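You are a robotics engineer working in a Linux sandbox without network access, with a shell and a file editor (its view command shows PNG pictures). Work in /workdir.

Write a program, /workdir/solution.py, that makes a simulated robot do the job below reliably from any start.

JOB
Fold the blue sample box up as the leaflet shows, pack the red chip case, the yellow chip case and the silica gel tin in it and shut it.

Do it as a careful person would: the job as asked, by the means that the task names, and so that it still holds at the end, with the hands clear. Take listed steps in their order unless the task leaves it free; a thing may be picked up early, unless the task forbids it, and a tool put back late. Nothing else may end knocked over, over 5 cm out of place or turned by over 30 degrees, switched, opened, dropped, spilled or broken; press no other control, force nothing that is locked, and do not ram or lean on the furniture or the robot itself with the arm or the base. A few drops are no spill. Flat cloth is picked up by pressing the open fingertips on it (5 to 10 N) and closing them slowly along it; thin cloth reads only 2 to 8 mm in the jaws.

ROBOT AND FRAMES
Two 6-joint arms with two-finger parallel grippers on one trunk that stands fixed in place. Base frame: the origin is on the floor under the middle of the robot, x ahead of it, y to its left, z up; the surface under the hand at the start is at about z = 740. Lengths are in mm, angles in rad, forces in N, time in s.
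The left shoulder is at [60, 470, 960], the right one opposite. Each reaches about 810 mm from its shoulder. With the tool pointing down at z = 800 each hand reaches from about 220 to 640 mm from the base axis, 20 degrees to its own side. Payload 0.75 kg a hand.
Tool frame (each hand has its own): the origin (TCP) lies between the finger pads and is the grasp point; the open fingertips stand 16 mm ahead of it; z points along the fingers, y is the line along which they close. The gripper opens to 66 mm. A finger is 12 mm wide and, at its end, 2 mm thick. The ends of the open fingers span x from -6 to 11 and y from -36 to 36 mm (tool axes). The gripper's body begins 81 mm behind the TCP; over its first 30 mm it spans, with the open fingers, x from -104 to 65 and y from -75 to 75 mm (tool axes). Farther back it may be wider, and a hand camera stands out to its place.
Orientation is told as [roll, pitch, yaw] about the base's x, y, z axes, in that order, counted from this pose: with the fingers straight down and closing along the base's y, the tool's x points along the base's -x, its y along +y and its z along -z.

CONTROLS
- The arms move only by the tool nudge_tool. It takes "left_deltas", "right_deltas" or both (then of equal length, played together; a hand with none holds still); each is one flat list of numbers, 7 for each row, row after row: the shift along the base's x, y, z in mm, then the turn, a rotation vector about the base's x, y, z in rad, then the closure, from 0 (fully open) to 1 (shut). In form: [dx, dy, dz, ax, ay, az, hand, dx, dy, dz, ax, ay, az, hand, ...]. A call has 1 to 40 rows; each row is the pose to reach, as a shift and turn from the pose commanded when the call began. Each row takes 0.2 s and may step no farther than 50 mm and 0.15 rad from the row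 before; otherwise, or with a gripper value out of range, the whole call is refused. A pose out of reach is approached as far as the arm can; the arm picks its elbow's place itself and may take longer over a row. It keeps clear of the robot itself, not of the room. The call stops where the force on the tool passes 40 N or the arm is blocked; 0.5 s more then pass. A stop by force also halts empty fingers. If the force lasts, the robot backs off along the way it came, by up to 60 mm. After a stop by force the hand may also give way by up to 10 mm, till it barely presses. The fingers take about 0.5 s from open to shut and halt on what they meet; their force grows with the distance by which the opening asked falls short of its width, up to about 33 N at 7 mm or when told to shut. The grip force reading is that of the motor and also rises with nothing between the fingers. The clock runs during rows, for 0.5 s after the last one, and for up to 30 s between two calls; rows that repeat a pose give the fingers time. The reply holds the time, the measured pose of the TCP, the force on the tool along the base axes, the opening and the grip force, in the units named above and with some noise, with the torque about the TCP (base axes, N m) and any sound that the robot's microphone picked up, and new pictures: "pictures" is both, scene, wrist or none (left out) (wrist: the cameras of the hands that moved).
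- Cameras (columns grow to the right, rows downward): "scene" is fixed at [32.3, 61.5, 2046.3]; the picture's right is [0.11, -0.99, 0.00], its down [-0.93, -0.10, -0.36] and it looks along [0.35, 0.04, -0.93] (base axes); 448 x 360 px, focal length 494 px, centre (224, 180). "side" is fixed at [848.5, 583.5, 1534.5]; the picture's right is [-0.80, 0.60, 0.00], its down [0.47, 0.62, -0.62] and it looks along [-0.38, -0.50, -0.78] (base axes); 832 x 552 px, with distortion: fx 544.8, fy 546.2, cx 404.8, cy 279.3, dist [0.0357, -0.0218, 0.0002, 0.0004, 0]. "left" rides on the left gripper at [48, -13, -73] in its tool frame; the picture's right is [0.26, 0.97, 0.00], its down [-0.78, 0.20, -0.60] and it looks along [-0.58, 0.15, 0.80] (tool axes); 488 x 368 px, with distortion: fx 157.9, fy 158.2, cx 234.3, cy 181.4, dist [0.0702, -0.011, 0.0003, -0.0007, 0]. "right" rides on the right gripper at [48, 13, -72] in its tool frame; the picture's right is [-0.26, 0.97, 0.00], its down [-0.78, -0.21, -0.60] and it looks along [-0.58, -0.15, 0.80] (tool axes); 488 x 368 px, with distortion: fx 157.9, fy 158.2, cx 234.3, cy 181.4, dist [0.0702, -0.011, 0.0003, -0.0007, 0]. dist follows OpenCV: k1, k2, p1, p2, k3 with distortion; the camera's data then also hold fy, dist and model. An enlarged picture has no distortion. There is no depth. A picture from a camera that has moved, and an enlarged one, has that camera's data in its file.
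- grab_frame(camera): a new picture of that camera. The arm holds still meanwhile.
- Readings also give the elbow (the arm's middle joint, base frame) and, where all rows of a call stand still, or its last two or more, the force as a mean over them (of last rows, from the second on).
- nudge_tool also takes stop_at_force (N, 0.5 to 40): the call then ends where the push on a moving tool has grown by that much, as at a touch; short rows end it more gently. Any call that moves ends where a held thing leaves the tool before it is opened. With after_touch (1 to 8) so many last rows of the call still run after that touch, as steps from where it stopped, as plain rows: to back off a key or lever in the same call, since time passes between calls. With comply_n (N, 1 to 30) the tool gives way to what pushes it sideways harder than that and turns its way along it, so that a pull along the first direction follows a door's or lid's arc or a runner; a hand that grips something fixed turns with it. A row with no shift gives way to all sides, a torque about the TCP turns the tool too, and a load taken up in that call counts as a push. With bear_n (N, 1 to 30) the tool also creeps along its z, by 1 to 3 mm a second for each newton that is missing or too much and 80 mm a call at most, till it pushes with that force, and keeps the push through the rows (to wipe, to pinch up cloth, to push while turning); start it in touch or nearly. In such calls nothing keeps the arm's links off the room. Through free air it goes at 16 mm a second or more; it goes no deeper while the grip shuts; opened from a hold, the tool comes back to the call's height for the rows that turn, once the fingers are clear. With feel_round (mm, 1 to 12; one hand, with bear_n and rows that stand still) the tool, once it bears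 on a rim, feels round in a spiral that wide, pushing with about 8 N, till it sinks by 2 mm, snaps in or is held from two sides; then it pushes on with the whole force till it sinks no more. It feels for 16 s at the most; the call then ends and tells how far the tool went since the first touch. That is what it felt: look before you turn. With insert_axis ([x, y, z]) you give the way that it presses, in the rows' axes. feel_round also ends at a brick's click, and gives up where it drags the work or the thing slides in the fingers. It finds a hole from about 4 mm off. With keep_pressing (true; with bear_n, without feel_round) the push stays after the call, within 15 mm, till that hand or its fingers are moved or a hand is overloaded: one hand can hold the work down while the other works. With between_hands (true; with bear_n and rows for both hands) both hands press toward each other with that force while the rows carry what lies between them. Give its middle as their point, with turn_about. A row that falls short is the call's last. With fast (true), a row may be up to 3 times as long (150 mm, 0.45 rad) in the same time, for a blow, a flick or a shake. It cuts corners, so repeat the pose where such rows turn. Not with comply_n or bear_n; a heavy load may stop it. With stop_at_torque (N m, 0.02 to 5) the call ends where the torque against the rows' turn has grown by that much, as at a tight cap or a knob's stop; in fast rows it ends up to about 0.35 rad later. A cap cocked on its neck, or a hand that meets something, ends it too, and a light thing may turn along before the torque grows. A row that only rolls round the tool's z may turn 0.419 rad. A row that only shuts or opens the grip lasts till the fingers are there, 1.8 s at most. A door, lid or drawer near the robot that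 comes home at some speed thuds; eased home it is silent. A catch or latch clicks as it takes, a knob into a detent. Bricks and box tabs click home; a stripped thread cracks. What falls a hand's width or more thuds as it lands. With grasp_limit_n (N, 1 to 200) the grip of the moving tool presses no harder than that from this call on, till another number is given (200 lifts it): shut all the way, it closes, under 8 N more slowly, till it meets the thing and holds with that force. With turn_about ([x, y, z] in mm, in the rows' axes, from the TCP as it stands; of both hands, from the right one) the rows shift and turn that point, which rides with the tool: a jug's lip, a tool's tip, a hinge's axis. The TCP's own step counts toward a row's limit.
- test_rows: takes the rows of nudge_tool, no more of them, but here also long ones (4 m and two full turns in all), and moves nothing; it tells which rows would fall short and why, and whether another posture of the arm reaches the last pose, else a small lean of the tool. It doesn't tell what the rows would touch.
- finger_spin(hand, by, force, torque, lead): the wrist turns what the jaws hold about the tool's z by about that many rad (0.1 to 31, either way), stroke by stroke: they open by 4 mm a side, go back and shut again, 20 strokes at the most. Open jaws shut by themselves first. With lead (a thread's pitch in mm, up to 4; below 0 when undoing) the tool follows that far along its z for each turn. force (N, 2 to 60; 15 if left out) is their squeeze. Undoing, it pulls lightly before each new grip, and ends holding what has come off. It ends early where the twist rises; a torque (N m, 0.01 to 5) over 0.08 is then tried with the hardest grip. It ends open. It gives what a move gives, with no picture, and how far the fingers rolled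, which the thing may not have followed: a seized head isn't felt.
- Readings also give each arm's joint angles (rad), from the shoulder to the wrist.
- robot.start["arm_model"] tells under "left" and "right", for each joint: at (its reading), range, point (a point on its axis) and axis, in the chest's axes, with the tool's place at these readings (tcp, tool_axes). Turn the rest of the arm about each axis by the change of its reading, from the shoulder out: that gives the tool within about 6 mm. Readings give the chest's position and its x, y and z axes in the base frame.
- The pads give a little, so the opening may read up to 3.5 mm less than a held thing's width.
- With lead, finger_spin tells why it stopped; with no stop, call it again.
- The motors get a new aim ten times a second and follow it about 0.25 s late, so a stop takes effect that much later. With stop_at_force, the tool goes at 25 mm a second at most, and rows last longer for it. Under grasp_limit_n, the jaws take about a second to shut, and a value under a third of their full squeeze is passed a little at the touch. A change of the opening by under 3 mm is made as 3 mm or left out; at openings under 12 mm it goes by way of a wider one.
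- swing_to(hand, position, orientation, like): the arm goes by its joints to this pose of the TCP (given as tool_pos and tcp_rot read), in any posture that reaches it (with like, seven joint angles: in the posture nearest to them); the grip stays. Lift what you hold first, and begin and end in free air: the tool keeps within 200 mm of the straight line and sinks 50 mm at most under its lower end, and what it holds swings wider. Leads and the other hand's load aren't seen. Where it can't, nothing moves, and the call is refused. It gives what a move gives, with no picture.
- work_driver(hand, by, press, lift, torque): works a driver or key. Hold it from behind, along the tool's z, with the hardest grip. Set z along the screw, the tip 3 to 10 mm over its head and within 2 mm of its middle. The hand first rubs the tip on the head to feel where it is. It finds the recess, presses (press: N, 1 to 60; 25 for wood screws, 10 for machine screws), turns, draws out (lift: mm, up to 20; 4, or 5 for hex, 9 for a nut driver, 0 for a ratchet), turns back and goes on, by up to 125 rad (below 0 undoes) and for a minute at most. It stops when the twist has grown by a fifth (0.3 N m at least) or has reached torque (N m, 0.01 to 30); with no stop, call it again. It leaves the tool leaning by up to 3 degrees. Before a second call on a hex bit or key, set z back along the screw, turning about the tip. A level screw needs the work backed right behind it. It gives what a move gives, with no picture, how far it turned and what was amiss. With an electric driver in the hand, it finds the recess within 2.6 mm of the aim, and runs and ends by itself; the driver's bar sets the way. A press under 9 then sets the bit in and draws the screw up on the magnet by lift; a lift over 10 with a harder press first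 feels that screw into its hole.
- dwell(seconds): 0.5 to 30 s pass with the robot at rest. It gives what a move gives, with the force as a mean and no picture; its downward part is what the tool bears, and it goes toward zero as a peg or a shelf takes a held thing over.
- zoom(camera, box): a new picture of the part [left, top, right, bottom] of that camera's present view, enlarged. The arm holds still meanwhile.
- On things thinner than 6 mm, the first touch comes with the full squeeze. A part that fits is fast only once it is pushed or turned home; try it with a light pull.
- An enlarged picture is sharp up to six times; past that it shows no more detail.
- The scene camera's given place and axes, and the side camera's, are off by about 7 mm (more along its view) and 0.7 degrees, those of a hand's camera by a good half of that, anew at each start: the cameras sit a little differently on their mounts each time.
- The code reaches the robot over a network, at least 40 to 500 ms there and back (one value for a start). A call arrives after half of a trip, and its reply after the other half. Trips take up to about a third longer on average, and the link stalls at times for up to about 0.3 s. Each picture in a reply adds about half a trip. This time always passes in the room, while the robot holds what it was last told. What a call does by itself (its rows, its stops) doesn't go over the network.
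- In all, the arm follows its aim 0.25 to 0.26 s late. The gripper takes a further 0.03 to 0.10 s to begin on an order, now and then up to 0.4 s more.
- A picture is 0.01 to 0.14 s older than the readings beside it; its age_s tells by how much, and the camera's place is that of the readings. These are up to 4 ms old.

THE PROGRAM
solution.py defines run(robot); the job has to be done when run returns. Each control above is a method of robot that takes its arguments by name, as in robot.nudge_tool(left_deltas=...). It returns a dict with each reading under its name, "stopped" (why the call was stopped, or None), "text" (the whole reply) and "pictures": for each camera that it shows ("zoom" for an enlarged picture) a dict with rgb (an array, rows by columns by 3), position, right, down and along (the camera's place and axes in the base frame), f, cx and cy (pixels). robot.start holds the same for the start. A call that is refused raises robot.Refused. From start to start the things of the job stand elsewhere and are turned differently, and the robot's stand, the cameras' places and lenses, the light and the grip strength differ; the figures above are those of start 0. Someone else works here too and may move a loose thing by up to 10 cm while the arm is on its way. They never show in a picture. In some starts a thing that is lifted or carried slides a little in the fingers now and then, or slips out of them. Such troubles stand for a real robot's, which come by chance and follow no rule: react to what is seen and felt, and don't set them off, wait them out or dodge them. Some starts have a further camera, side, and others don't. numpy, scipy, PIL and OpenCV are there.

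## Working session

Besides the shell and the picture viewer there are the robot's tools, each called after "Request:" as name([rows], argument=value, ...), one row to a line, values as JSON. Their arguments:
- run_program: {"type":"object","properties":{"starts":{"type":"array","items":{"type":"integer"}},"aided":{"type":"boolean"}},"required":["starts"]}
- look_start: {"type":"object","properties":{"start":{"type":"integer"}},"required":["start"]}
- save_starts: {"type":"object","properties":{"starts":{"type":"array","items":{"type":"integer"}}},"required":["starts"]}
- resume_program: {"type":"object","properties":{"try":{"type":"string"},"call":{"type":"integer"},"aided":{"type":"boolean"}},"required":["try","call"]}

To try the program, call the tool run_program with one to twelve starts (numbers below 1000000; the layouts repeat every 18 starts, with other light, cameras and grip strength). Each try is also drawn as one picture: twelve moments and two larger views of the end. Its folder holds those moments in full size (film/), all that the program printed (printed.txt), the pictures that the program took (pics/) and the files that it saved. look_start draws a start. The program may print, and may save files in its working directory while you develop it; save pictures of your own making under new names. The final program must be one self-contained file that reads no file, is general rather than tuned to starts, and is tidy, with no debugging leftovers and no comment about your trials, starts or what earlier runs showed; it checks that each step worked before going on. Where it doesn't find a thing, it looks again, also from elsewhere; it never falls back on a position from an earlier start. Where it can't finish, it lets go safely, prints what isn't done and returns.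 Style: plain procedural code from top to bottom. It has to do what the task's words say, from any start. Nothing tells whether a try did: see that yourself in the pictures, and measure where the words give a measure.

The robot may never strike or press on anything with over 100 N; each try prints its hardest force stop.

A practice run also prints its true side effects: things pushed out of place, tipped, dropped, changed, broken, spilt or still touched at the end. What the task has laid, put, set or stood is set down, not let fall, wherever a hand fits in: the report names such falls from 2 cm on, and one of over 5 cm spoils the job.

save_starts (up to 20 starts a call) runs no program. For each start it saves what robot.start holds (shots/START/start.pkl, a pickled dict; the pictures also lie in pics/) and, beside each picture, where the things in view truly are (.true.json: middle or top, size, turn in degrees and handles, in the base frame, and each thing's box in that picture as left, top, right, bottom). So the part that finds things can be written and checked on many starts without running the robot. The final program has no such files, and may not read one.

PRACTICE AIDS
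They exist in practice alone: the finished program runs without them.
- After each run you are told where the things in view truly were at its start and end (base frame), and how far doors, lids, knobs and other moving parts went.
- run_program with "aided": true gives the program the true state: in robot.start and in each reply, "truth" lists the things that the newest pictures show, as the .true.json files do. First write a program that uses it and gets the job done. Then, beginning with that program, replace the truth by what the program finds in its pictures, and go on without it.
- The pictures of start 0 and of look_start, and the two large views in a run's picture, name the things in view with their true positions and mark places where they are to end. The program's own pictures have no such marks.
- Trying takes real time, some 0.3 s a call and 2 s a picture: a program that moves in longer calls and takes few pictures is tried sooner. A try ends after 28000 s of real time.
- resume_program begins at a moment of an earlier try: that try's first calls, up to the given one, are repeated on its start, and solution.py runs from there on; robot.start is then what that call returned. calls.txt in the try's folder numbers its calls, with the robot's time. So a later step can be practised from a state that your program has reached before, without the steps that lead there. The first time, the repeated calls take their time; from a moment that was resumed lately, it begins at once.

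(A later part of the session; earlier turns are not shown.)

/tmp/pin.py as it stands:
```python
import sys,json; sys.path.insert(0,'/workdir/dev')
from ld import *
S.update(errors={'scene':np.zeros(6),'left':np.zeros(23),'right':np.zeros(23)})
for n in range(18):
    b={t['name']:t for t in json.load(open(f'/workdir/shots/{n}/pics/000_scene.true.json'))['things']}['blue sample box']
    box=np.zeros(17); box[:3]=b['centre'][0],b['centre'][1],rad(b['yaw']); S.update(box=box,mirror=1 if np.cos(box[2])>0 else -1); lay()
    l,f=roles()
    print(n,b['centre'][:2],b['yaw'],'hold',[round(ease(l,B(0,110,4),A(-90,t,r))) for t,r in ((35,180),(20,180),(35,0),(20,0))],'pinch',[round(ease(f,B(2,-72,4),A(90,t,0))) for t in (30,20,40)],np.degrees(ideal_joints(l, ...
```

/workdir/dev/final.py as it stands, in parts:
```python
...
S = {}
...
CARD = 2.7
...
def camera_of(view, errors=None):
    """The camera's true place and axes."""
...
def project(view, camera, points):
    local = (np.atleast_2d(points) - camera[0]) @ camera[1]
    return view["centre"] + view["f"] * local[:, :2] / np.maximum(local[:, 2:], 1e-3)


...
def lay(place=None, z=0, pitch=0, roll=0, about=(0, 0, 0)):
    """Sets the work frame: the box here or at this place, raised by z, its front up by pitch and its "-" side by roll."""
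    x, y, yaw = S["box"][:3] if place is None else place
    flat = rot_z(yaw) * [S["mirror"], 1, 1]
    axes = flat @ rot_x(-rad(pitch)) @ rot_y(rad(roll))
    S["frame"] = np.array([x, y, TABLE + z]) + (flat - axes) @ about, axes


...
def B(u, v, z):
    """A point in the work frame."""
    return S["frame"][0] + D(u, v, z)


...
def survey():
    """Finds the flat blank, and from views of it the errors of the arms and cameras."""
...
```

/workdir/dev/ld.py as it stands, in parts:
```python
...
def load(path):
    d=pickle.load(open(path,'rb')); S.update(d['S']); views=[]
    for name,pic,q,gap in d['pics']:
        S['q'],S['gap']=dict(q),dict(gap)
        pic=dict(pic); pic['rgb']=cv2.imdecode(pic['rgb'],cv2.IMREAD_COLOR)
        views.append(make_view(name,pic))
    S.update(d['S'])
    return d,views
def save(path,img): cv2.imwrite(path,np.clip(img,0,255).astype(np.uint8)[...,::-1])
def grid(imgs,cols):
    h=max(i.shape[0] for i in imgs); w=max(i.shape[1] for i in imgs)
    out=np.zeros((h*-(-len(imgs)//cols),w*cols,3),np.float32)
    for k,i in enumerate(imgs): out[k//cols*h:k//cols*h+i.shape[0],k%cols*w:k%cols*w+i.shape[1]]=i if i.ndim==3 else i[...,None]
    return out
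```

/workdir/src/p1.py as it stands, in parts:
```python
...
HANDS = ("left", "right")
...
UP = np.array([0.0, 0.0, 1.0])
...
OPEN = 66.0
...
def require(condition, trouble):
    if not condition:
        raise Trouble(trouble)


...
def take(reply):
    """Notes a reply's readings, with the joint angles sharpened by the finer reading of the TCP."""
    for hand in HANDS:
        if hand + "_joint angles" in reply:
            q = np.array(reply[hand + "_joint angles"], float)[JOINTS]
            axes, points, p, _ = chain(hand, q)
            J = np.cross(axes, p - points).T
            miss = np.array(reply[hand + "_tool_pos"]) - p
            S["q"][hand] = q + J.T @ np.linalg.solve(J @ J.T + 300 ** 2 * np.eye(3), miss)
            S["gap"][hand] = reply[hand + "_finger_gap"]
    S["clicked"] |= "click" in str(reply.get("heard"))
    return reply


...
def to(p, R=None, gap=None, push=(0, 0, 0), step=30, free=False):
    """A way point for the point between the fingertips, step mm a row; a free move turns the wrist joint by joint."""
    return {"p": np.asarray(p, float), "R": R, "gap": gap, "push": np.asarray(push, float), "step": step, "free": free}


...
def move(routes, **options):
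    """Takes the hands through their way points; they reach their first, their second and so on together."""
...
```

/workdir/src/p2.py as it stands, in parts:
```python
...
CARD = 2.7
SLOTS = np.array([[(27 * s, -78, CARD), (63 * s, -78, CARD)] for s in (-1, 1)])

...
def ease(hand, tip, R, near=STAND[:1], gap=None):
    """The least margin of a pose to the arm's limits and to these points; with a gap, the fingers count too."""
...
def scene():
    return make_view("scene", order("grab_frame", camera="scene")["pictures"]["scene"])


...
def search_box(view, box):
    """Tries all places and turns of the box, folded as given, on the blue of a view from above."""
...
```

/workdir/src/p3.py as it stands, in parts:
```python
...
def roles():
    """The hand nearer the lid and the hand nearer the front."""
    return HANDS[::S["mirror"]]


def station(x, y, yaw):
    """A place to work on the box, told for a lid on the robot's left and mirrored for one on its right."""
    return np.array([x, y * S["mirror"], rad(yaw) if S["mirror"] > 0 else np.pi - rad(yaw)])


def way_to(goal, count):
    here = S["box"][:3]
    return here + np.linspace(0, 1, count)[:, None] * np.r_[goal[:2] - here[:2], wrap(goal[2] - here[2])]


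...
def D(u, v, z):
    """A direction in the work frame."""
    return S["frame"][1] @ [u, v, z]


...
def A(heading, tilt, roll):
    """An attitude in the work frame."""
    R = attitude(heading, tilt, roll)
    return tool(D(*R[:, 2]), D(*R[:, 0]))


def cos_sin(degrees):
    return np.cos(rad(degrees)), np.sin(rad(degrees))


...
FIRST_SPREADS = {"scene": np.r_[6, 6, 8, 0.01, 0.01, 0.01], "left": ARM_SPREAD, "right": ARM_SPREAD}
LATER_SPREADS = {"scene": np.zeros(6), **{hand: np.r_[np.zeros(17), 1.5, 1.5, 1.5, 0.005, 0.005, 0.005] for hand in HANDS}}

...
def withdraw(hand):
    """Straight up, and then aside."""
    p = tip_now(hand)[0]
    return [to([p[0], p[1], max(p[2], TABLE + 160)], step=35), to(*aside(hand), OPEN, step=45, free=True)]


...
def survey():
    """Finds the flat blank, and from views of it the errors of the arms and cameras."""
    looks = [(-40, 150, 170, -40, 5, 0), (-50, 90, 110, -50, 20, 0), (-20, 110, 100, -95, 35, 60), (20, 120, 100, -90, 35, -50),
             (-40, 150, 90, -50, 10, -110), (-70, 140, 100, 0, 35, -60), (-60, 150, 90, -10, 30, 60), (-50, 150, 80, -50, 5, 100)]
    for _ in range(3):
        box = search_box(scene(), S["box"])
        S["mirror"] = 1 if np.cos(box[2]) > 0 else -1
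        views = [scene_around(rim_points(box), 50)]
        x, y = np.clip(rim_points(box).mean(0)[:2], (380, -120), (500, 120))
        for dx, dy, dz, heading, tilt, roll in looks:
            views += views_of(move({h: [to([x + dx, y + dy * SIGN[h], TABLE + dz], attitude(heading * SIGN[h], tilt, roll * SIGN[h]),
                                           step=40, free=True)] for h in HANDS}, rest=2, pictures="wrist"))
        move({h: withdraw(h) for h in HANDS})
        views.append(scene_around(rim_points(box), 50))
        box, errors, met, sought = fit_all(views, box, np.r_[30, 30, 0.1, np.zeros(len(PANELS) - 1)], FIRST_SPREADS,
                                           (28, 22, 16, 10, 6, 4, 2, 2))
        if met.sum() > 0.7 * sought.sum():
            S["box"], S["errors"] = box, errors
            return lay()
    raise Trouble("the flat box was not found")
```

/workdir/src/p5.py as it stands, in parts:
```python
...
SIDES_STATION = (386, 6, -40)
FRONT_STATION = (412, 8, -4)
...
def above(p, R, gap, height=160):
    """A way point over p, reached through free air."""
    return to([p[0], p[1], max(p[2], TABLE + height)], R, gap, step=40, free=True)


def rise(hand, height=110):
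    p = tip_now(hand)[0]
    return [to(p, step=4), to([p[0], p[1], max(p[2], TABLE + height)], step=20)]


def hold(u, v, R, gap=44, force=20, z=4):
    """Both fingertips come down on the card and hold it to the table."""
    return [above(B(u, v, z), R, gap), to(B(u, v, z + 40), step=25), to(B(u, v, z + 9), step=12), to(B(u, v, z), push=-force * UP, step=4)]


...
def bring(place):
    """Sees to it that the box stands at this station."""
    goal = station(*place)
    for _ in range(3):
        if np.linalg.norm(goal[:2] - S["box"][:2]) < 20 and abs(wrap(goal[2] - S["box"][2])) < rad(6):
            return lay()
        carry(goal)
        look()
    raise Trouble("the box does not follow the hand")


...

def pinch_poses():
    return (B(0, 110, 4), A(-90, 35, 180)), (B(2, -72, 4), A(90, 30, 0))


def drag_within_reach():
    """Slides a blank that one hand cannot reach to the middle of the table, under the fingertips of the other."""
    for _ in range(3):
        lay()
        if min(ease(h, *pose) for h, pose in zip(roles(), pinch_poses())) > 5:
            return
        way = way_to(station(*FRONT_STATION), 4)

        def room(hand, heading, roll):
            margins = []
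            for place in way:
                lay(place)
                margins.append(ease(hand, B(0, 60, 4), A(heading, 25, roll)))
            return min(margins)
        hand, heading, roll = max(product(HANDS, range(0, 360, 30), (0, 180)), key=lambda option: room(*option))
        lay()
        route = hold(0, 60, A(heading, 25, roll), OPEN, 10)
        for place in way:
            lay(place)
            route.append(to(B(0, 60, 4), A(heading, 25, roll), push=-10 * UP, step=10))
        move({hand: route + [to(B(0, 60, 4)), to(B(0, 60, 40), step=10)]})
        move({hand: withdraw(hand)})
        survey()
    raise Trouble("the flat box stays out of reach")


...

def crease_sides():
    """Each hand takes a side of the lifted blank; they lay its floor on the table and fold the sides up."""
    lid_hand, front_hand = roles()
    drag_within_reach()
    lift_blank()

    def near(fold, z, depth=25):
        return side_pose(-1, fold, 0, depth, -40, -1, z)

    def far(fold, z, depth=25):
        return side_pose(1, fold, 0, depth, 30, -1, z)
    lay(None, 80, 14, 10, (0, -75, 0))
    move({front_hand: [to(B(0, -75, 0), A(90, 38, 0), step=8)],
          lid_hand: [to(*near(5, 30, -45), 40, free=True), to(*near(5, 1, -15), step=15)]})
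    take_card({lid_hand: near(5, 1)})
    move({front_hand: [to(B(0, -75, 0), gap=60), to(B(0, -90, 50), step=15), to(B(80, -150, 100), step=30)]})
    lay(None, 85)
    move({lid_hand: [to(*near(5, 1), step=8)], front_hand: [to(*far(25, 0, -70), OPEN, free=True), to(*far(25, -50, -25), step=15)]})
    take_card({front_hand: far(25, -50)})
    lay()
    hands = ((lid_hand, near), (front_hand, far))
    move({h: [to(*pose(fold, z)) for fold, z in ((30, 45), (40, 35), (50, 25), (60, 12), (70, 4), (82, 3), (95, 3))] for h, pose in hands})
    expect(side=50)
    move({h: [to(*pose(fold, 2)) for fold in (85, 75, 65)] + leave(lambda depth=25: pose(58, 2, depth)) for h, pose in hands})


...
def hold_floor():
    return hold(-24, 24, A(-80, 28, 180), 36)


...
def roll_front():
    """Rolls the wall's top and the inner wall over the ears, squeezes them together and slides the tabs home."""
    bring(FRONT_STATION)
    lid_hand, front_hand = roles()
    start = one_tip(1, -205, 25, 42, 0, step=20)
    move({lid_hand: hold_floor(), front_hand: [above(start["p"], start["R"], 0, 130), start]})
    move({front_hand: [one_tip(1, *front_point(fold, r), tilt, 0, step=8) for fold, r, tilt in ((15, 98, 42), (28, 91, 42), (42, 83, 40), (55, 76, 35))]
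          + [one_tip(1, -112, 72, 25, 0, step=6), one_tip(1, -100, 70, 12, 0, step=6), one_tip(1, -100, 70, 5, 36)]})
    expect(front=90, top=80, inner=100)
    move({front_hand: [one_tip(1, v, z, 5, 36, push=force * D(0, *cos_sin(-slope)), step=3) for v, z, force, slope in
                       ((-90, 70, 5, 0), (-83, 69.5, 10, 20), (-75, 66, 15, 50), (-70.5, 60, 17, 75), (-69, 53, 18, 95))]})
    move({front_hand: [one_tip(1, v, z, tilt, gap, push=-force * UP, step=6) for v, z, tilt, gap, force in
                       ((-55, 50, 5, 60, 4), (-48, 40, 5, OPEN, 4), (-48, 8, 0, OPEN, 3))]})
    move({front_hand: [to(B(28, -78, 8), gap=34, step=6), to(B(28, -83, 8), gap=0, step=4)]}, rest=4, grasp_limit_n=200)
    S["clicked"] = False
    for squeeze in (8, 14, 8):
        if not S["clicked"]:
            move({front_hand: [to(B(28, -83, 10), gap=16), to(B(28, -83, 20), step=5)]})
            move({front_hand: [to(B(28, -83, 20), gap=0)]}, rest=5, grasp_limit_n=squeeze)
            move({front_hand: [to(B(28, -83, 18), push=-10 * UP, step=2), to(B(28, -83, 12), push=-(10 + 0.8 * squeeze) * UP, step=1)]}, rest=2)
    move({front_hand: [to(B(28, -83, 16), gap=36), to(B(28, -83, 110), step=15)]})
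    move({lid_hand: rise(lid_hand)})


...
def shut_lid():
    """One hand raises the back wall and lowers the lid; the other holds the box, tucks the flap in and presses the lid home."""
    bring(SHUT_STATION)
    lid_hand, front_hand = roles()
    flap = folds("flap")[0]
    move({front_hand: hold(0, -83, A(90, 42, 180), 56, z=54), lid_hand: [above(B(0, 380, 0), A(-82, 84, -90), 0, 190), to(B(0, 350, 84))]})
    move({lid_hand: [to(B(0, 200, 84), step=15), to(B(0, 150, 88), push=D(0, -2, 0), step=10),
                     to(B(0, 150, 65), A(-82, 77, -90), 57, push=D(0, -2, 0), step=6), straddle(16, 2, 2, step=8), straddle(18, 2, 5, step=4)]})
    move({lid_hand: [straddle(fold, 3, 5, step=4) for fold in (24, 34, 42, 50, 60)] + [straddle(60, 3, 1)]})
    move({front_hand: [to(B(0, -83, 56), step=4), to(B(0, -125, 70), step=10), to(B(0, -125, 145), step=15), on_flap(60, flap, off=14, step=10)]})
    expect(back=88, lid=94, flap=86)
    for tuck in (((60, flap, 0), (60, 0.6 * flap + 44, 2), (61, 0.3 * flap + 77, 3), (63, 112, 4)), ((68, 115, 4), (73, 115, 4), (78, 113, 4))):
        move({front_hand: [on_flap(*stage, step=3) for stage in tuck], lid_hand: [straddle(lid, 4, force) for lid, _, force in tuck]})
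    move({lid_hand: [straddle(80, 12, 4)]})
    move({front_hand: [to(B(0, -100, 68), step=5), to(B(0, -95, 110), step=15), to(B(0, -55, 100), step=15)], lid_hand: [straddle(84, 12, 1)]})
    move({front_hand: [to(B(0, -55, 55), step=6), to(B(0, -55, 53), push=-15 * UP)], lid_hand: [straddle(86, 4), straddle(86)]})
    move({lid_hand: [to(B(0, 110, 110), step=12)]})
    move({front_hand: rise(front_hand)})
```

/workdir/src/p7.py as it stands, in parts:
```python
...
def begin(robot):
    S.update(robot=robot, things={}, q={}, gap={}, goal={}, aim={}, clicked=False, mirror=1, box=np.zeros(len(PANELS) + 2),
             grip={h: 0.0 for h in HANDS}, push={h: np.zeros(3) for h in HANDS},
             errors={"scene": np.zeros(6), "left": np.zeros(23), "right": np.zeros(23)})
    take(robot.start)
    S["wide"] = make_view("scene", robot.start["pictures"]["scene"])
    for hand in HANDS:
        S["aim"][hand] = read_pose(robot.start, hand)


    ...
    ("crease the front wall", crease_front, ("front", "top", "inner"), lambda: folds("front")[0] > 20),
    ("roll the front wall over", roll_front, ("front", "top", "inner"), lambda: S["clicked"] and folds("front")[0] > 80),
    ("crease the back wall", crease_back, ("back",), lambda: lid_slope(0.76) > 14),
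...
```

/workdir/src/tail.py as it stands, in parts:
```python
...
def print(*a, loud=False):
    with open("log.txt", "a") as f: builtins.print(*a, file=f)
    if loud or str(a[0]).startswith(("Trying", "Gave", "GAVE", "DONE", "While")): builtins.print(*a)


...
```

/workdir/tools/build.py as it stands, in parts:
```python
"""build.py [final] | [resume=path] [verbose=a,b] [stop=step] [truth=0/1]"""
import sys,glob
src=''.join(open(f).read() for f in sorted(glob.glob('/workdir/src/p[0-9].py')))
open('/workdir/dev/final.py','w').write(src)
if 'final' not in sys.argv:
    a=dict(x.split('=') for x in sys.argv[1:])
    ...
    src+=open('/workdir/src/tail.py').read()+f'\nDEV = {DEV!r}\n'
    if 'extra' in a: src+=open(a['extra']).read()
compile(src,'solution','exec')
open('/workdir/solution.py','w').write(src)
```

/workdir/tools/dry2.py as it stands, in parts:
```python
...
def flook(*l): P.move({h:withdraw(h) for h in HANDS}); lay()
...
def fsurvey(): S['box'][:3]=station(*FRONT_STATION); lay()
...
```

```bash
cd /workdir && grep -v '^  c' runs/053_start0/log.txt; cat tools/dry2.py
```

```text
  notice red True 0.83 0.58 0.28 0.90 0.57 0.14 0.30 0.90 [ 620.  -197.5   24. ] [616.0, -199.0, 749.0] -67.0 0
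  notice yel True 0.95 0.51 0.59 0.51 0.78 0.45 0.61 0.98 [ 432.5 -232.5   60. ] [430.0, -234.0, 749.0] 151.0 0
  notice sil True 0.71 0.45 0.94 0.37 0.45 0.42 0.93 0.42 [635.  447.5   0. ] [633.0, 447.0, 748.0] -105.0 0
 survey (436,21,-2)  truth [434.  20.] -3.0000000000000004
== clear_away_red call 31
== clear_away_yel call 31
  notice yel True 0.99 [ 434. -231.   63.] [430.0, -234.0, 749.0] 151.0 0
  notice yel True 1.03 [ 419.3 -308.1   24. ] [416.0, -310.0, 749.0] 113.0 0
 look4 t111 (434,20,-3)  | err 2.0,0.9,0.5  cpu1
== clear_away_sil call 47
== crease_sides call 47
 look5 t193 (384,2,-41) s- 48 s+ 45 | err 2.1,0.7,0.2  cpu1
== press_sides call 75
 look6 t227 (384,2,-42) s- 88 fe--14 be--14 s+ 88 fe+-15 be+-15 | err 2.1,1.2,-0.3  cpu3
== fold_front_ears call 87
 look7 t249 (409,7,-4) s- 88 fe--14 be--14 s+ 88 fe+-15 be+-15 | err 2.4,0.4,0.2  cpu1
 look8 t320 (407,6,-3) s- 88 fe- 83 be--14 s+ 89 fe+ 88 be+-15 | err 2.7,0.6,-0.1  cpu2
== fold_back_ears call 123
 look9 t390 (409,8,-3) s- 88 fe- 83 be- 85 s+ 89 fe+ 88 be+ 88 | err 2.9,1.3,-0.4  cpu2
== crease_front call 149
 look10 t447 (410,11,-3) fr+29 s- 86 fe- 83 be- 85 s+ 89 fe+ 88 be+ 88 | err 2.2,0.6,-0.2  cpu2
== roll_front call 170
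     heard click, click
 look11 t504 (411,9,-3) fr+90 top+80 in+99 s- 90 fe- 90 be- 85 s+ 90 fe+ 90 be+ 88 | err 3.0,0.8,-0.0 in:-53 fe-:-4  cpu2
== crease_back call 193
 look12 t544 (410,10,-3) fr+90 top+80 in+99 back+30 s- 92 fe- 90 be- 88 s+ 90 fe+ 90 be+ 87 | err 2.7,-0.2,0.5 in:-53 fe-:-4  cpu1
== crease_flap call 211
 look13 t580 (410,8,-3) fr+90 top+80 in+99 back+29 flap+54 s- 92 fe- 90 be- 87 s+ 92 fe+ 90 be+ 88 | err 2.8,0.6,0.7 in:-53 fe-:-5  cpu2
== crease_wings call 227
 look14 t604 (292,2,-90) fr+90 top+80 in+99 back+29 flap+54 s- 91 fe- 90 be- 87 s+ 92 fe+ 90 be+ 88 | err 2.9,-0.2,0.7 in:-53 fe-:-5  cpu1
 look15 t633 (288,-1,-89) fr+90 top+80 in+99 back+26 flap+53 s- 91 fe- 90 be- 87 w- 50 s+ 92 fe+ 90 be+ 88 w+ 51 | err 3.2,-0.4,0.2 in:-53 fe-:-4  cpu1
== press_wings call 248
 look16 t704 (289,-3,-89) fr+90 top+80 in+99 back+25 flap+53 s- 91 fe- 90 be- 87 w- 93 s+ 92 fe+ 90 be+ 87 w+ 94 | err 3.3,-0.2,0.8 in:-53 flap:+4 fe-:-4  cpu1
== pack_red call 268
  notice red True 0.97 [ 617.  -197.5   24. ] [616.0, -199.0, 749.0] -67.0 0
  notice red True 0.93 [275.9  41.    0. ] [274.0, 37.0, 752.0] 1.0 0
 look19 t741 (289,-3,-89) fr+90 top+80 in+99 back+25 flap+53 s- 91 fe- 90 be- 87 w- 93 s+ 92 fe+ 90 be+ 87 w+ 94 | err 3.3,-0.1,0.8 in:-53 flap:+4 fe-:-4  cpu1
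== pack_yel call 285
  notice yel True 1.03 [ 419.3 -308.1   24. ] [416.0, -310.0, 749.0] 113.0 0
  notice yel True 0.89 [277.1 -41.2   0. ] [275.0, -47.0, 752.0] -179.0 0
 look22 t774 (289,-3,-89) fr+90 top+80 in+99 back+25 flap+53 s- 91 fe- 90 be- 87 w- 93 s+ 92 fe+ 90 be+ 87 w+ 94 | err 3.5,-0.0,0.8 in:-53 flap:+4 fe-:-4  cpu1
== pack_sil call 301
  notice sil True 0.87 [632. 446.   0.] [633.0, 447.0, 748.0] -105.0 0
  notice sil True 0.84 [341.3  -3.    0. ] [336.0, -1.0, 751.0] -103.0 0
 look25 t813 (289,-3,-89) fr+90 top+80 in+99 back+25 flap+53 s- 91 fe- 90 be- 87 w- 93 s+ 92 fe+ 90 be+ 87 w+ 94 | err 3.5,0.0,0.8 in:-53 flap:+4 fe-:-4  cpu1
== shut_lid call 318
 look26 t836 (395,-19,-15) fr+90 top+80 in+99 back+25 flap+53 s- 90 fe- 90 be- 85 w- 93 s+ 92 fe+ 90 be+ 87 w+ 94 | err 2.9,1.2,0.3 in:-53 fe-:-4  cpu1
 look27 t904 (392,-24,-14) fr+90 top+80 in+99 back+88 lid+95 flap+85 s- 90 fe- 90 be- 90 w- 92 s+ 92 fe+ 90 be+ 90 w+ 93 | err 3.9,7.4,-0.1 in:-53 back:+7 lid:-7 flap:-19 fe-:-4  cpu2
DONE
"""dry run of the steps: dry2.py start [step,step]"""
import sys,json,glob,time; sys.path.insert(0,'/workdir/dev')
import final as P
from final import *
from scipy.optimize import nnls
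np.set_printoptions(suppress=True,precision=0,linewidth=200)
PLATE=block((-300,180),(-650,650),(760,835))
def dist(Pp,Q):
    lo=np.maximum(Pp.min(0)-Q.max(0),Q.min(0)-Pp.max(0)).max()
    if lo>40: return lo
    Dd=(Pp[:,None]-Q[None]).reshape(-1,3)
    w=nnls(np.vstack([Dd.T,1e4*np.ones(len(Dd))]),np.r_[0,0,0,1e4],maxiter=2000)[0]
    return np.linalg.norm(w@Dd)
NAMES=['f1','f2','rail','cam','d405','wrist','fore','upper']
info={'xmax':0,'rows':0,'low':[]}
def fplay(paths,rest=1,**k):
    worst={}; line=[f.lineno for f in __import__('traceback').extract_stack() if f.filename.endswith('final.py')][:-1]
    for i in range(max(len(p) for p in paths.values())):
        qs=dict(S['q']); gaps=dict(S['gap'])
        for h,p in paths.items(): q,g,_=p[min(i,len(p)-1)]; qs[h]=q; gaps[h]=OPEN*(1-g)
        H={h:arm_hulls(h,qs[h],gaps[h]) for h in HANDS}; out={}
        for h in paths:
            out[h[0]+'-table']=min((c[:,2].min()-TABLE+6,n) for c,n in zip(H[h][2:],NAMES[2:]))
            out[h[0]+'-stand']=min((dist(c,PLATE),n) for c,n in zip(H[h][:7],NAMES))
            V=np.vstack(H[h][:7]); V=V[V[:,2]<TABLE+200]
            if len(V): out[h[0]+'-leaflet']=((660+0.25*(V[:,2]-TABLE)-V[:,0])[np.abs(V[:,1])<330].min(initial=99),'')
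            info['low']+=[v for v in V if v[2]<TABLE+25]
        out['hands']=min((dist(a,b),n+'/'+m) for a,n in zip(H['left'],NAMES) for b,m in zip(H['right'],NAMES))
        for n,v in out.items():
            if n not in worst or v[0]<worst[n][0]: worst[n]=(*v,i)
    for h,p in paths.items():
        Q=np.degrees([c[0] for c in p])
        if np.abs(Q[:,4]).min()<11 or Q[:,4].min()<0: print('   SINGULAR',line,h,Q[:,4].min().round())
        if (Q>np.degrees(Q_HIGH)-4).any() or (Q<np.degrees(Q_LOW)+4).any() or Q[:,2].min()<28: print('   LIMIT',line,h,Q.min(0).round(),Q.max(0).round())
        S['q'][h],S['grip'][h],S['push'][h]=p[-1]; S['gap'][h]=max(OPEN*(1-p[-1][1]),1.9); S['goal'][h]=tip_now(h)
        if k.get('grasp_limit_n')==14 and abs(S['gap'][h]-40)<1: S['gap'][h]=52
        if p[-1][1]==1-40/66 and len(paths)==1: S['gap'][h]=52
    if k.get('grasp_limit_n')==12: info['held']=True
    for h in paths:
        if S['grip'][h]<1: info['held']=False
        if info.get('held'): S['gap'][h]=info['size']
    bad={n:(round(v[0]),*v[1:]) for n,v in worst.items() if v[0]<12}
    if bad: print('   CLOSE',line,bad)
    info['rows']+=max(len(p) for p in paths.values())+5
    if 'grasp_limit_n' in k and k['grasp_limit_n']==8: S['clicked']=True
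    return {'pictures':{}}
P.play=fplay; P.anchor=lambda h:None
def flook(*l): P.move({h:withdraw(h) for h in HANDS}); lay()
P.look=flook
def fsurvey(): S['box'][:3]=station(*FRONT_STATION); lay()
P.survey=fsurvey
P.notice=lambda *a:True; P.views_of=lambda r:[]
_plan=P.plan_transfer
def fplan(name,goals):
    r=_plan(name,goals); info['k']=info.get('k',0)+1; info['size']=THINGS[name]
    near=np.vstack([rim_points(S['box']),S['tall']])
    d=lambda p,R,g:f"{p[:2].round()} h{np.degrees(np.arctan2(-R[1,0],-R[0,0])):.0f} t{np.degrees(np.arcsin(R[2,0])):.0f} e{ease(r[0],p,R,near,g):.0f}"
    if info['k']%2: print(r[0],d(*r[1],66),'->',d(*r[2],THINGS[name]+10))
    return r
P.plan_transfer=fplan
if __name__=='__main__':
  for n in sys.argv[1].split(','):
    T={t['name']:t for t in json.load(open(f'/workdir/shots/{n}/pics/000_scene.true.json'))['things']}
    b=T['blue sample box']; box=np.zeros(17); box[:3]=b['centre'][0],b['centre'][1],rad(b['yaw'])
    S.update(q={},gap={h:66 for h in HANDS},goal={},aim={},clicked=False,mirror=1 if np.cos(box[2])>0 else -1,box=box,grip={h:0. for h in HANDS},push={h:np.zeros(3) for h in HANDS},errors={'scene':np.zeros(6),'left':np.zeros(23),'right':np.zeros(23)})
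    for h in HANDS: S['q'][h]=posture(h,*aside(h))
    lay(); print('start',n,b['centre'],b['yaw'])
    for f in glob.glob(f'/workdir/shots/{n}/pics/*.true.json'): T.update({t['name']:t for t in json.load(open(f))['things']})
    S['things']={k:np.array([*T[k]['centre'][:2],rad(T[k]['yaw'])]) for k in THINGS}
    bare=(GRID[...,0]<690)&(np.abs(GRID[...,1])<590)&(GRID[...,0]>220)&((n!='11')|((GRID[...,0]-190)*300+(GRID[...,1]+30)*260>8000))
    S['bare']=CELL*cv2.distanceTransform(np.pad(bare.astype(np.uint8),1),cv2.DIST_L2,5)[1:-1,1:-1]; S['tall']=block((710,725),np.arange(-230,200,15),TABLE+np.array([50,85,120,155]))
    for title,step,loose,done in STEPS:
        if len(sys.argv)>2 and not any(w in title for w in sys.argv[2].split(',')):
            if done() or 'aside' in title or 'pack' in title: continue
            import io,contextlib
            with contextlib.redirect_stdout(io.StringIO()): step(); flook()
            continue
        if done(): continue
        print(title,info['rows'],end=' ' if hasattr(step,'func') else '\n')
        try: step()
        except Trouble as e: print('   TROUBLE',e,[f.lineno for f in __import__('traceback').extract_tb(e.__traceback__)])
        flook()
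  np.save('/tmp/low.npy',np.array(info['low']))
```

```bash
cd /workdir && python3 /tmp/pin.py; cat dev/ld.py
```

```text
0 [434.0, 20.0] -3.0 hold [23, 46, 35, 46] pinch [36, 41, 27] [29. 42. 97. 56. 39. 72.]
1 [479.0, 60.0] 1.0 hold [23, 48, 35, 49] pinch [21, 13, 23] [23. 43. 95. 54. 41. 72.]
2 [447.0, 44.0] 2.0 hold [23, 41, 35, 42] pinch [33, 29, 27] [ 27.  40. 102.  60.  36.  69.]
3 [362.0, 31.0] -146.0 hold [23, 31, 27, 31] pinch [-13, 12, -6] [35. 55. 68. 40. 63. 70.]
4 [391.0, -35.0] 144.0 hold [-2, -3, -3, 7] pinch [13, 15, 9] [ 52.  28. 129. 174.  12.   4.]
5 [491.0, 112.0] 174.0 hold [23, 14, 24, 12] pinch [43, 44, 27] [ 40.  56.  67.  40.  38. 108.]
6 [426.0, 66.0] 24.0 hold [12, 14, 11, 15] pinch [7, 3, 7] [ 35.  30. 125. 108.  18.  45.]
7 [415.0, -55.0] 22.0 hold [2, 19, 2, 28] pinch [42, 44, 27] [ 49.  37. 107.  78.  11.  87.]
8 [388.0, 50.0] -169.0 hold [23, 45, 35, 44] pinch [17, 25, 24] [38. 46. 89. 51. 41. 78.]
9 [433.0, 42.0] 3.0 hold [23, 37, 35, 38] pinch [37, 32, 27] [ 28.  38. 106.  63.  33.  67.]
10 [507.0, 55.0] 160.0 hold [19, 29, 20, 35] pinch [13, 14, 10] [ 40.  46.  87.  49.  23. 108.]
11 [468.0, 283.0] 22.0 hold [23, 28, 35, 28] pinch [-106, -117, -97] [ -6.  29. 127.  71.  36.  42.]
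12 [447.0, 27.0] -157.0 hold [16, 18, 17, 18] pinch [12, 29, 12] [30. 60. 58. 39. 64. 79.]
13 [461.0, -54.0] 16.0 hold [17, 34, 18, 40] pinch [35, 36, 27] [41. 42. 95. 58. 21. 96.]
14 [394.0, -8.0] 30.0 hold [-2, 6, -4, 15] pinch [31, 33, 27] [ 52.  32. 121. 145.   8.  28.]
15 [425.0, -49.0] 24.0 hold [0, 17, 1, 28] pinch [37, 38, 27] [ 48.  37. 107.  78.  10.  87.]
16 [449.0, 100.0] 160.0 hold [10, 19, 11, 38] pinch [41, 44, 27] [ 48.  45.  91.  47.  17. 117.]
17 [448.0, -100.0] -2.0 hold [23, 24, 30, 23] pinch [39, 42, 27] [40. 53. 73. 45. 40. 97.]
"""loads dumps"""
import sys,pickle,glob; sys.path.insert(0,'/workdir/dev')
import final as P
from final import *
np.set_printoptions(suppress=True,precision=1,linewidth=200)
def load(path):
    d=pickle.load(open(path,'rb')); S.update(d['S']); views=[]
    for name,pic,q,gap in d['pics']:
        S['q'],S['gap']=dict(q),dict(gap)
        pic=dict(pic); pic['rgb']=cv2.imdecode(pic['rgb'],cv2.IMREAD_COLOR)
        views.append(make_view(name,pic))
    S.update(d['S'])
    return d,views
def save(path,img): cv2.imwrite(path,np.clip(img,0,255).astype(np.uint8)[...,::-1])
def grid(imgs,cols):
    h=max(i.shape[0] for i in imgs); w=max(i.shape[1] for i in imgs)
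    out=np.zeros((h*-(-len(imgs)//cols),w*cols,3),np.float32)
    for k,i in enumerate(imgs): out[k//cols*h:k//cols*h+i.shape[0],k%cols*w:k%cols*w+i.shape[1]]=i if i.ndim==3 else i[...,None]
    return out
```

View /workdir/shots/11/pics/000_scene.png

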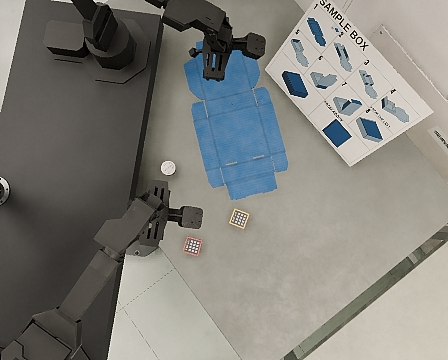

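```bash
cd /workdir && ls runs/053_start0/*.pkl | head -5; cat > /tmp/slot.py <<'E'
import sys; sys.path.insert(0,'/workdir/dev')
from ld import *
d,views=load(glob.glob('/workdir/runs/053_start0/look_*survey.pkl')[0]); lay()
us,vs=np.arange(-90,90,0.25),np.arange(-100,-60,0.25)
U,V=np.meshgrid(us,vs)
P3=S['frame'][0]+np.column_stack([U.ravel(),V.ravel(),np.full(U.size,CARD)])@S['frame'][1].T
ims=[]
for v in views:
    if v['name']=='scene' and v['f']<600: continue
    cam=camera_of(v); px=project(v,cam,P3).reshape(*U.shape,2).astype(np.float32)
    res=np.linalg.norm(B(0,-78,0)-cam[0])/v['f']
    if res<1.0:
        im=cv2.remap(v['rgb'],px[...,0],px[...,1],cv2.INTER_CUBIC)
        for vv in (-75,-80,-85): im[int((vv+100)*4),::8]=(255,0,0)
        ims.append(im); print(v['name'],res,(cam[0]-B(0,-78,0))@S['frame'][1])
save('/tmp/a.png',grid(ims[:8],2))
E
python3 /tmp/slot.py
```

```text
runs/053_start0/cp_clear_away_red.pkl
runs/053_start0/cp_clear_away_sil.pkl
runs/053_start0/cp_clear_away_yel.pkl
runs/053_start0/cp_crease_back.pkl
runs/053_start0/cp_crease_flap.pklTraceback (most recent call last):
  File "/tmp/slot.py", line 16, in <module>
    save('/tmp/a.png',grid(ims[:8],2))
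                      ~~~~^^^^^^^^^^^
  File "/workdir/dev/ld.py", line 16, in grid
    h=max(i.shape[0] for i in imgs); w=max(i.shape[1] for i in imgs)
ValueError: max() iterable argument is empty
```

```bash
cd /workdir && sed -i 's/if res<1.0:/print(v["name"],round(res,2))\n    if res<1.45:/' /tmp/slot.py && python3 /tmp/slot.py; ls runs/053_start0/look*
```

```text
scene 1.43
scene 1.4259551108685988 [-414.6  103.6 1283.1]
right 1.67
left 2.55
right 1.21
right 1.212939976378918 [-73.4 -11.1 176.6]
left 2.1
right 1.06
right 1.0563253893834847 [ 49.5 -47.2 152.1]
left 2.18
right 1.07
right 1.0676467164598384 [ 10.6 -57.6 158.1]
left 2.25
right 1.16
right 1.1565411556575056 [-39.6  10.5 178. ]
left 1.94
right 1.24
right 1.2363625246398906 [-107.1   29.9  160.5]
left 1.86
right 1.2
right 1.1989000500106697 [-90.7 -69.2 151.1]
left 2.35
right 1.12
right 1.1152375238047336 [ 10.5 -52.8 167.7]
left 2.27
scene 1.43
scene 1.4259551108685988 [-414.6  103.6 1283.1]
right 2.27
left 2.62
scene 1.63
scene 1.69
right 3.01
left 3.53
scene 1.63
scene 1.69
runs/053_start0/look_01_survey.pkl
runs/053_start0/look_02_notice_yel.pkl
runs/053_start0/look_03_notice_yel.pkl
runs/053_start0/look_04_clear_away_yel.pkl
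runs/053_start0/look_05_crease_sides.pkl
runs/053_start0/look_06_press_sides.pkl
runs/053_start0/look_07_fold_front_ears.pkl
runs/053_start0/look_08_fold_front_ears.pkl
runs/053_start0/look_09_fold_back_ears.pkl
runs/053_start0/look_10_crease_front.pkl
runs/053_start0/look_11_roll_front.pkl
runs/053_start0/look_12_crease_back.pkl
runs/053_start0/look_13_crease_flap.pkl
runs/053_start0/look_14_crease_wings.pkl
runs/053_start0/look_15_crease_wings.pkl
runs/053_start0/look_16_press_wings.pkl
runs/053_start0/look_17_notice_red.pkl
runs/053_start0/look_18_notice_red.pkl
runs/053_start0/look_19_pack_red.pkl
runs/053_start0/look_20_notice_yel.pkl
runs/053_start0/look_21_notice_yel.pkl
runs/053_start0/look_22_pack_yel.pkl
runs/053_start0/look_23_notice_sil.pkl
runs/053_start0/look_24_notice_sil.pkl
runs/053_start0/look_25_pack_sil.pkl
runs/053_start0/look_26_shut_lid.pkl
runs/053_start0/look_27_shut_lid.pkl
```

View /tmp/a.png

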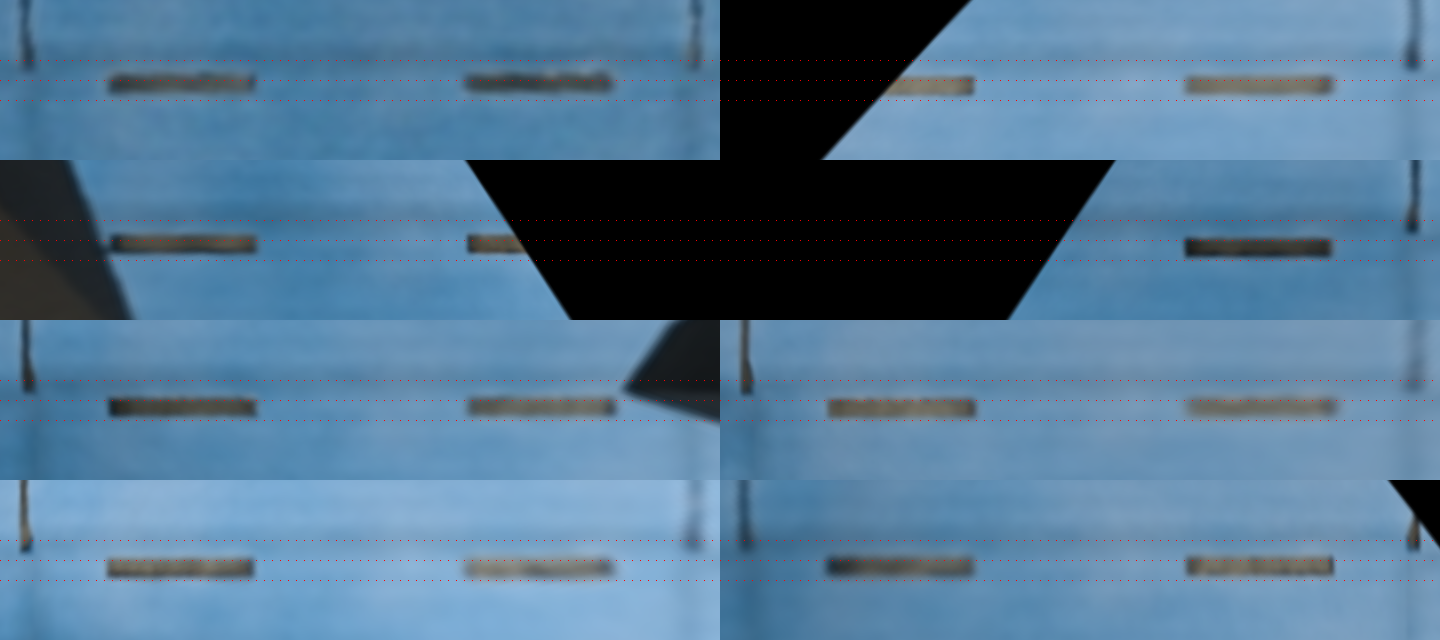

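```bash
cd /workdir && python3 - <<'E'
import re
p=open('src/p5.py').read()
a=p.index('def pinch_poses():'); b=p.index('def crease_sides():')
p=p[:a]+'''def slot_pose(lean, v=-79.8, z=0.3):
    """The lower corners of the fingertips stand here, on either side of the strip between the slots."""
    c, n = cos_sin(lean[1])
    return B(0, v + 5.5 * c * np.sign(lean[0]), z + 5.5 * n), A(*lean)


def pinch(hand, lean, start):
    """The fingertips slide from v = start into the slots, and shut on the strip between them."""
    p = slot_pose(lean)[0]
    move({hand: hold(*slot_pose(lean, start, 2.3), OPEN, 10) + [to(p + D(0, -1, 1), push=D(0, -3, -12), step=1)]})
    move({hand: [to(p, push=-12 * UP, step=1), to(p, gap=40, push=-12 * UP)]}, rest=4, grasp_limit_n=14)
    require(48 < S["gap"][hand] < 57, "the fingertips missed the slots")


def fetch_blank():
    """One hand alone takes a blank that the other cannot reach to the middle of the table."""
    way = way_to(station(*FRONT_STATION), 4)

    def poses(lean, z):
        for place in way:
            lay(place, z)
            yield slot_pose(lean)
    hand, *lean = max(product(HANDS, (-90, 90), (30,), (0, 180)), key=lambda o: min(ease(o[0], *pose) for pose in poses(o[1:], 0)))
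    lay()
    pinch(hand, lean, -77.5)
    move({hand: [to(*pose, step=9) for pose in poses(lean, 8)]})
    S["box"][:3] = way[-1]
    lay()
    p = slot_pose(lean)[0]
    move({hand: [to(p + UP, step=4), to(p + UP, gap=62), to(p + 50 * UP, step=10)]})
    survey()


def plan_pinch():
    """How one hand best holds the blank down and the other leans into its slots, and the room that this leaves."""
    lid_hand, front_hand = roles()
    holds = [(B(0, 110, 4), A(*lean)) for lean in product((-90, -115, -65), (35, 20), (180, 0))]
    holding = max(holds, key=lambda pose: min(ease(lid_hand, *pose), 20))
    lean = max(((90, tilt, 0) for tilt in (30, 25, 20)), key=lambda lean: min(ease(front_hand, *slot_pose(lean)), 6))
    return holding, lean, min(ease(lid_hand, *holding), ease(front_hand, *slot_pose(lean)))


def lift_blank():
    """Picks the flat blank up by the strip between its slots, and carries it to the station for the sides."""
    if plan_pinch()[2] < 4:
        fetch_blank()
    (lid_hand, front_hand), (holding, lean, _) = roles(), plan_pinch()
    move({lid_hand: hold(*holding, 30)})
    pinch(front_hand, lean, -73.8)
    move({lid_hand: rise(lid_hand) + withdraw(lid_hand)[1:]})
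    move({front_hand: [to(*slot_pose(lean), step=4), to(*slot_pose(lean, z=23), step=8)]})
    S["box"][:3] = station(*SIDES_STATION)
    lay()
    move({front_hand: [to(B(0, -75, 30), A(90, 27, 0), step=9)]})
    require(S["gap"][front_hand] > 48, "the blank slipped out of the fingers")


'''+p[b:]
p=p.replace('''    drag_within_reach()
''','')
p=p.replace('''def hold(u, v, R, gap=44, force=20, z=4):
    """Both fingertips come down on the card and hold it to the table."""
    return [above(B(u, v, z), R, gap), to(B(u, v, z + 40), step=25), to(B(u, v, z + 9), step=12), to(B(u, v, z), push=-force * UP, step=4)]''','''def hold(p, R, gap, force=20):
    """Both fingertips come down on the card and hold it to the table."""
    return [above(p, R, gap), to(p + 40 * UP, step=25), to(p + 9 * UP, step=12), to(p, push=-force * UP, step=4)]''')
p=p.replace('hold(-24, 24, A(-80, 28, 180), 36)','hold(B(-24, 24, 4), A(-80, 28, 180), 36)').replace('hold(0, -83, A(90, 42, 180), 56, z=54)','hold(B(0, -83, 54), A(90, 42, 180), 56)')
p=p.replace('''    S["clicked"] = False
''','').replace('if not S["clicked"]:','if S["clicks"] < 2:')
open('src/p5.py','w').write(p)
p=open('src/p1.py').read()
p=p.replace('''S["clicked"] |= "click" in str(reply.get("heard"))''','''S["clicks"] += str(reply.get("heard")).count("click")''')
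open('src/p1.py','w').write(p)
p=open('src/p7.py').read()
p=p.replace('clicked=False','clicks=0').replace('''("front", "top", "inner"), lambda: S["clicked"] and''','''("front",), lambda: S["clicks"] and''')
p=p.replace('''             grip={h: 0.0 for h in HANDS}, push={h: np.zeros(3) for h in HANDS},
             errors={"scene": np.zeros(6), "left": np.zeros(23), "right": np.zeros(23)})''','''             grip={h: 0.0 for h in HANDS}, push={h: np.zeros(3) for h in HANDS}, errors=NO_ERRORS)''')
open('src/p7.py','w').write(p)
p=open('src/p3.py').read()
p=p.replace('''LATER_SPREADS =''','''NO_ERRORS = {name: 0 * spread for name, spread in FIRST_SPREADS.items()}
LATER_SPREADS =''')
p=p.replace('''    for _ in range(3):
        box = search_box(scene(), S["box"])''','''    move({h: withdraw(h) for h in HANDS})
    S["errors"] = NO_ERRORS
    for _ in range(3):
        box = search_box(scene(), S["box"])''')
open('src/p3.py','w').write(p)
p=open('src/p2.py').read()
p=p.replace('(27 * s, -78, CARD), (63 * s, -78, CARD)','(27 * s, -78.5, CARD), (63 * s, -78.5, CARD)')
open('src/p2.py','w').write(p)
p=open('tools/dry2.py').read()
p=p.replace("S['clicked']=True","S['clicks']=2").replace("clicked=False","clicks=0").replace("def fsurvey(): S['box'][:3]=station(*FRONT_STATION); lay()","def fsurvey(): flook()")
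open('tools/dry2.py','w').write(p)
E
python3 tools/build.py final && time python3 tools/dry2.py 0,1,2,3,4,5,6,7,8,9,10,11,12,13,14,15,16,17 "crease the sides" 2>&1 | grep -v '^crease'
```

```text
start 0 [434.0, 20.0, 741.0] -3.0
start 1 [479.0, 60.0, 741.0] 1.0
start 2 [447.0, 44.0, 741.0] 2.0
start 3 [362.0, 31.0, 741.0] -146.0
start 4 [391.0, -35.0, 741.0] 144.0
start 5 [491.0, 112.0, 741.0] 174.0
start 6 [426.0, 66.0, 741.0] 24.0
start 7 [415.0, -55.0, 741.0] 22.0
start 8 [388.0, 50.0, 741.0] -169.0
   SINGULAR [1088, 1081] left 7.0
   SINGULAR [1096] left 8.0
start 9 [433.0, 42.0, 741.0] 3.0
start 10 [507.0, 55.0, 741.0] 160.0
start 11 [468.0, 283.0, 741.0] 22.0
start 12 [447.0, 27.0, 741.0] -157.0
start 13 [461.0, -54.0, 741.0] 16.0
start 14 [394.0, -8.0, 741.0] 30.0
start 15 [425.0, -49.0, 741.0] 24.0
start 16 [449.0, 100.0, 741.0] 160.0
start 17 [448.0, -100.0, 741.0] -2.0
real	2m15.380s
user	2m14.584s
sys	0m0.174s
```

```bash
cd /workdir && sed -n '1081p;1088p;1096p' dev/final.py; wc dev/final.py
```

```text
    move({front_hand: [to(B(0, -75, 30), A(90, 27, 0), step=9)]})
    lift_blank()
    move({front_hand: [to(B(0, -75, 0), A(90, 38, 0), step=8)],
 1547 10216 74415 dev/final.py
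```

```bash
cd /workdir && python3 tools/build.py verbose=all tries=3
```

```text
(no output)
```

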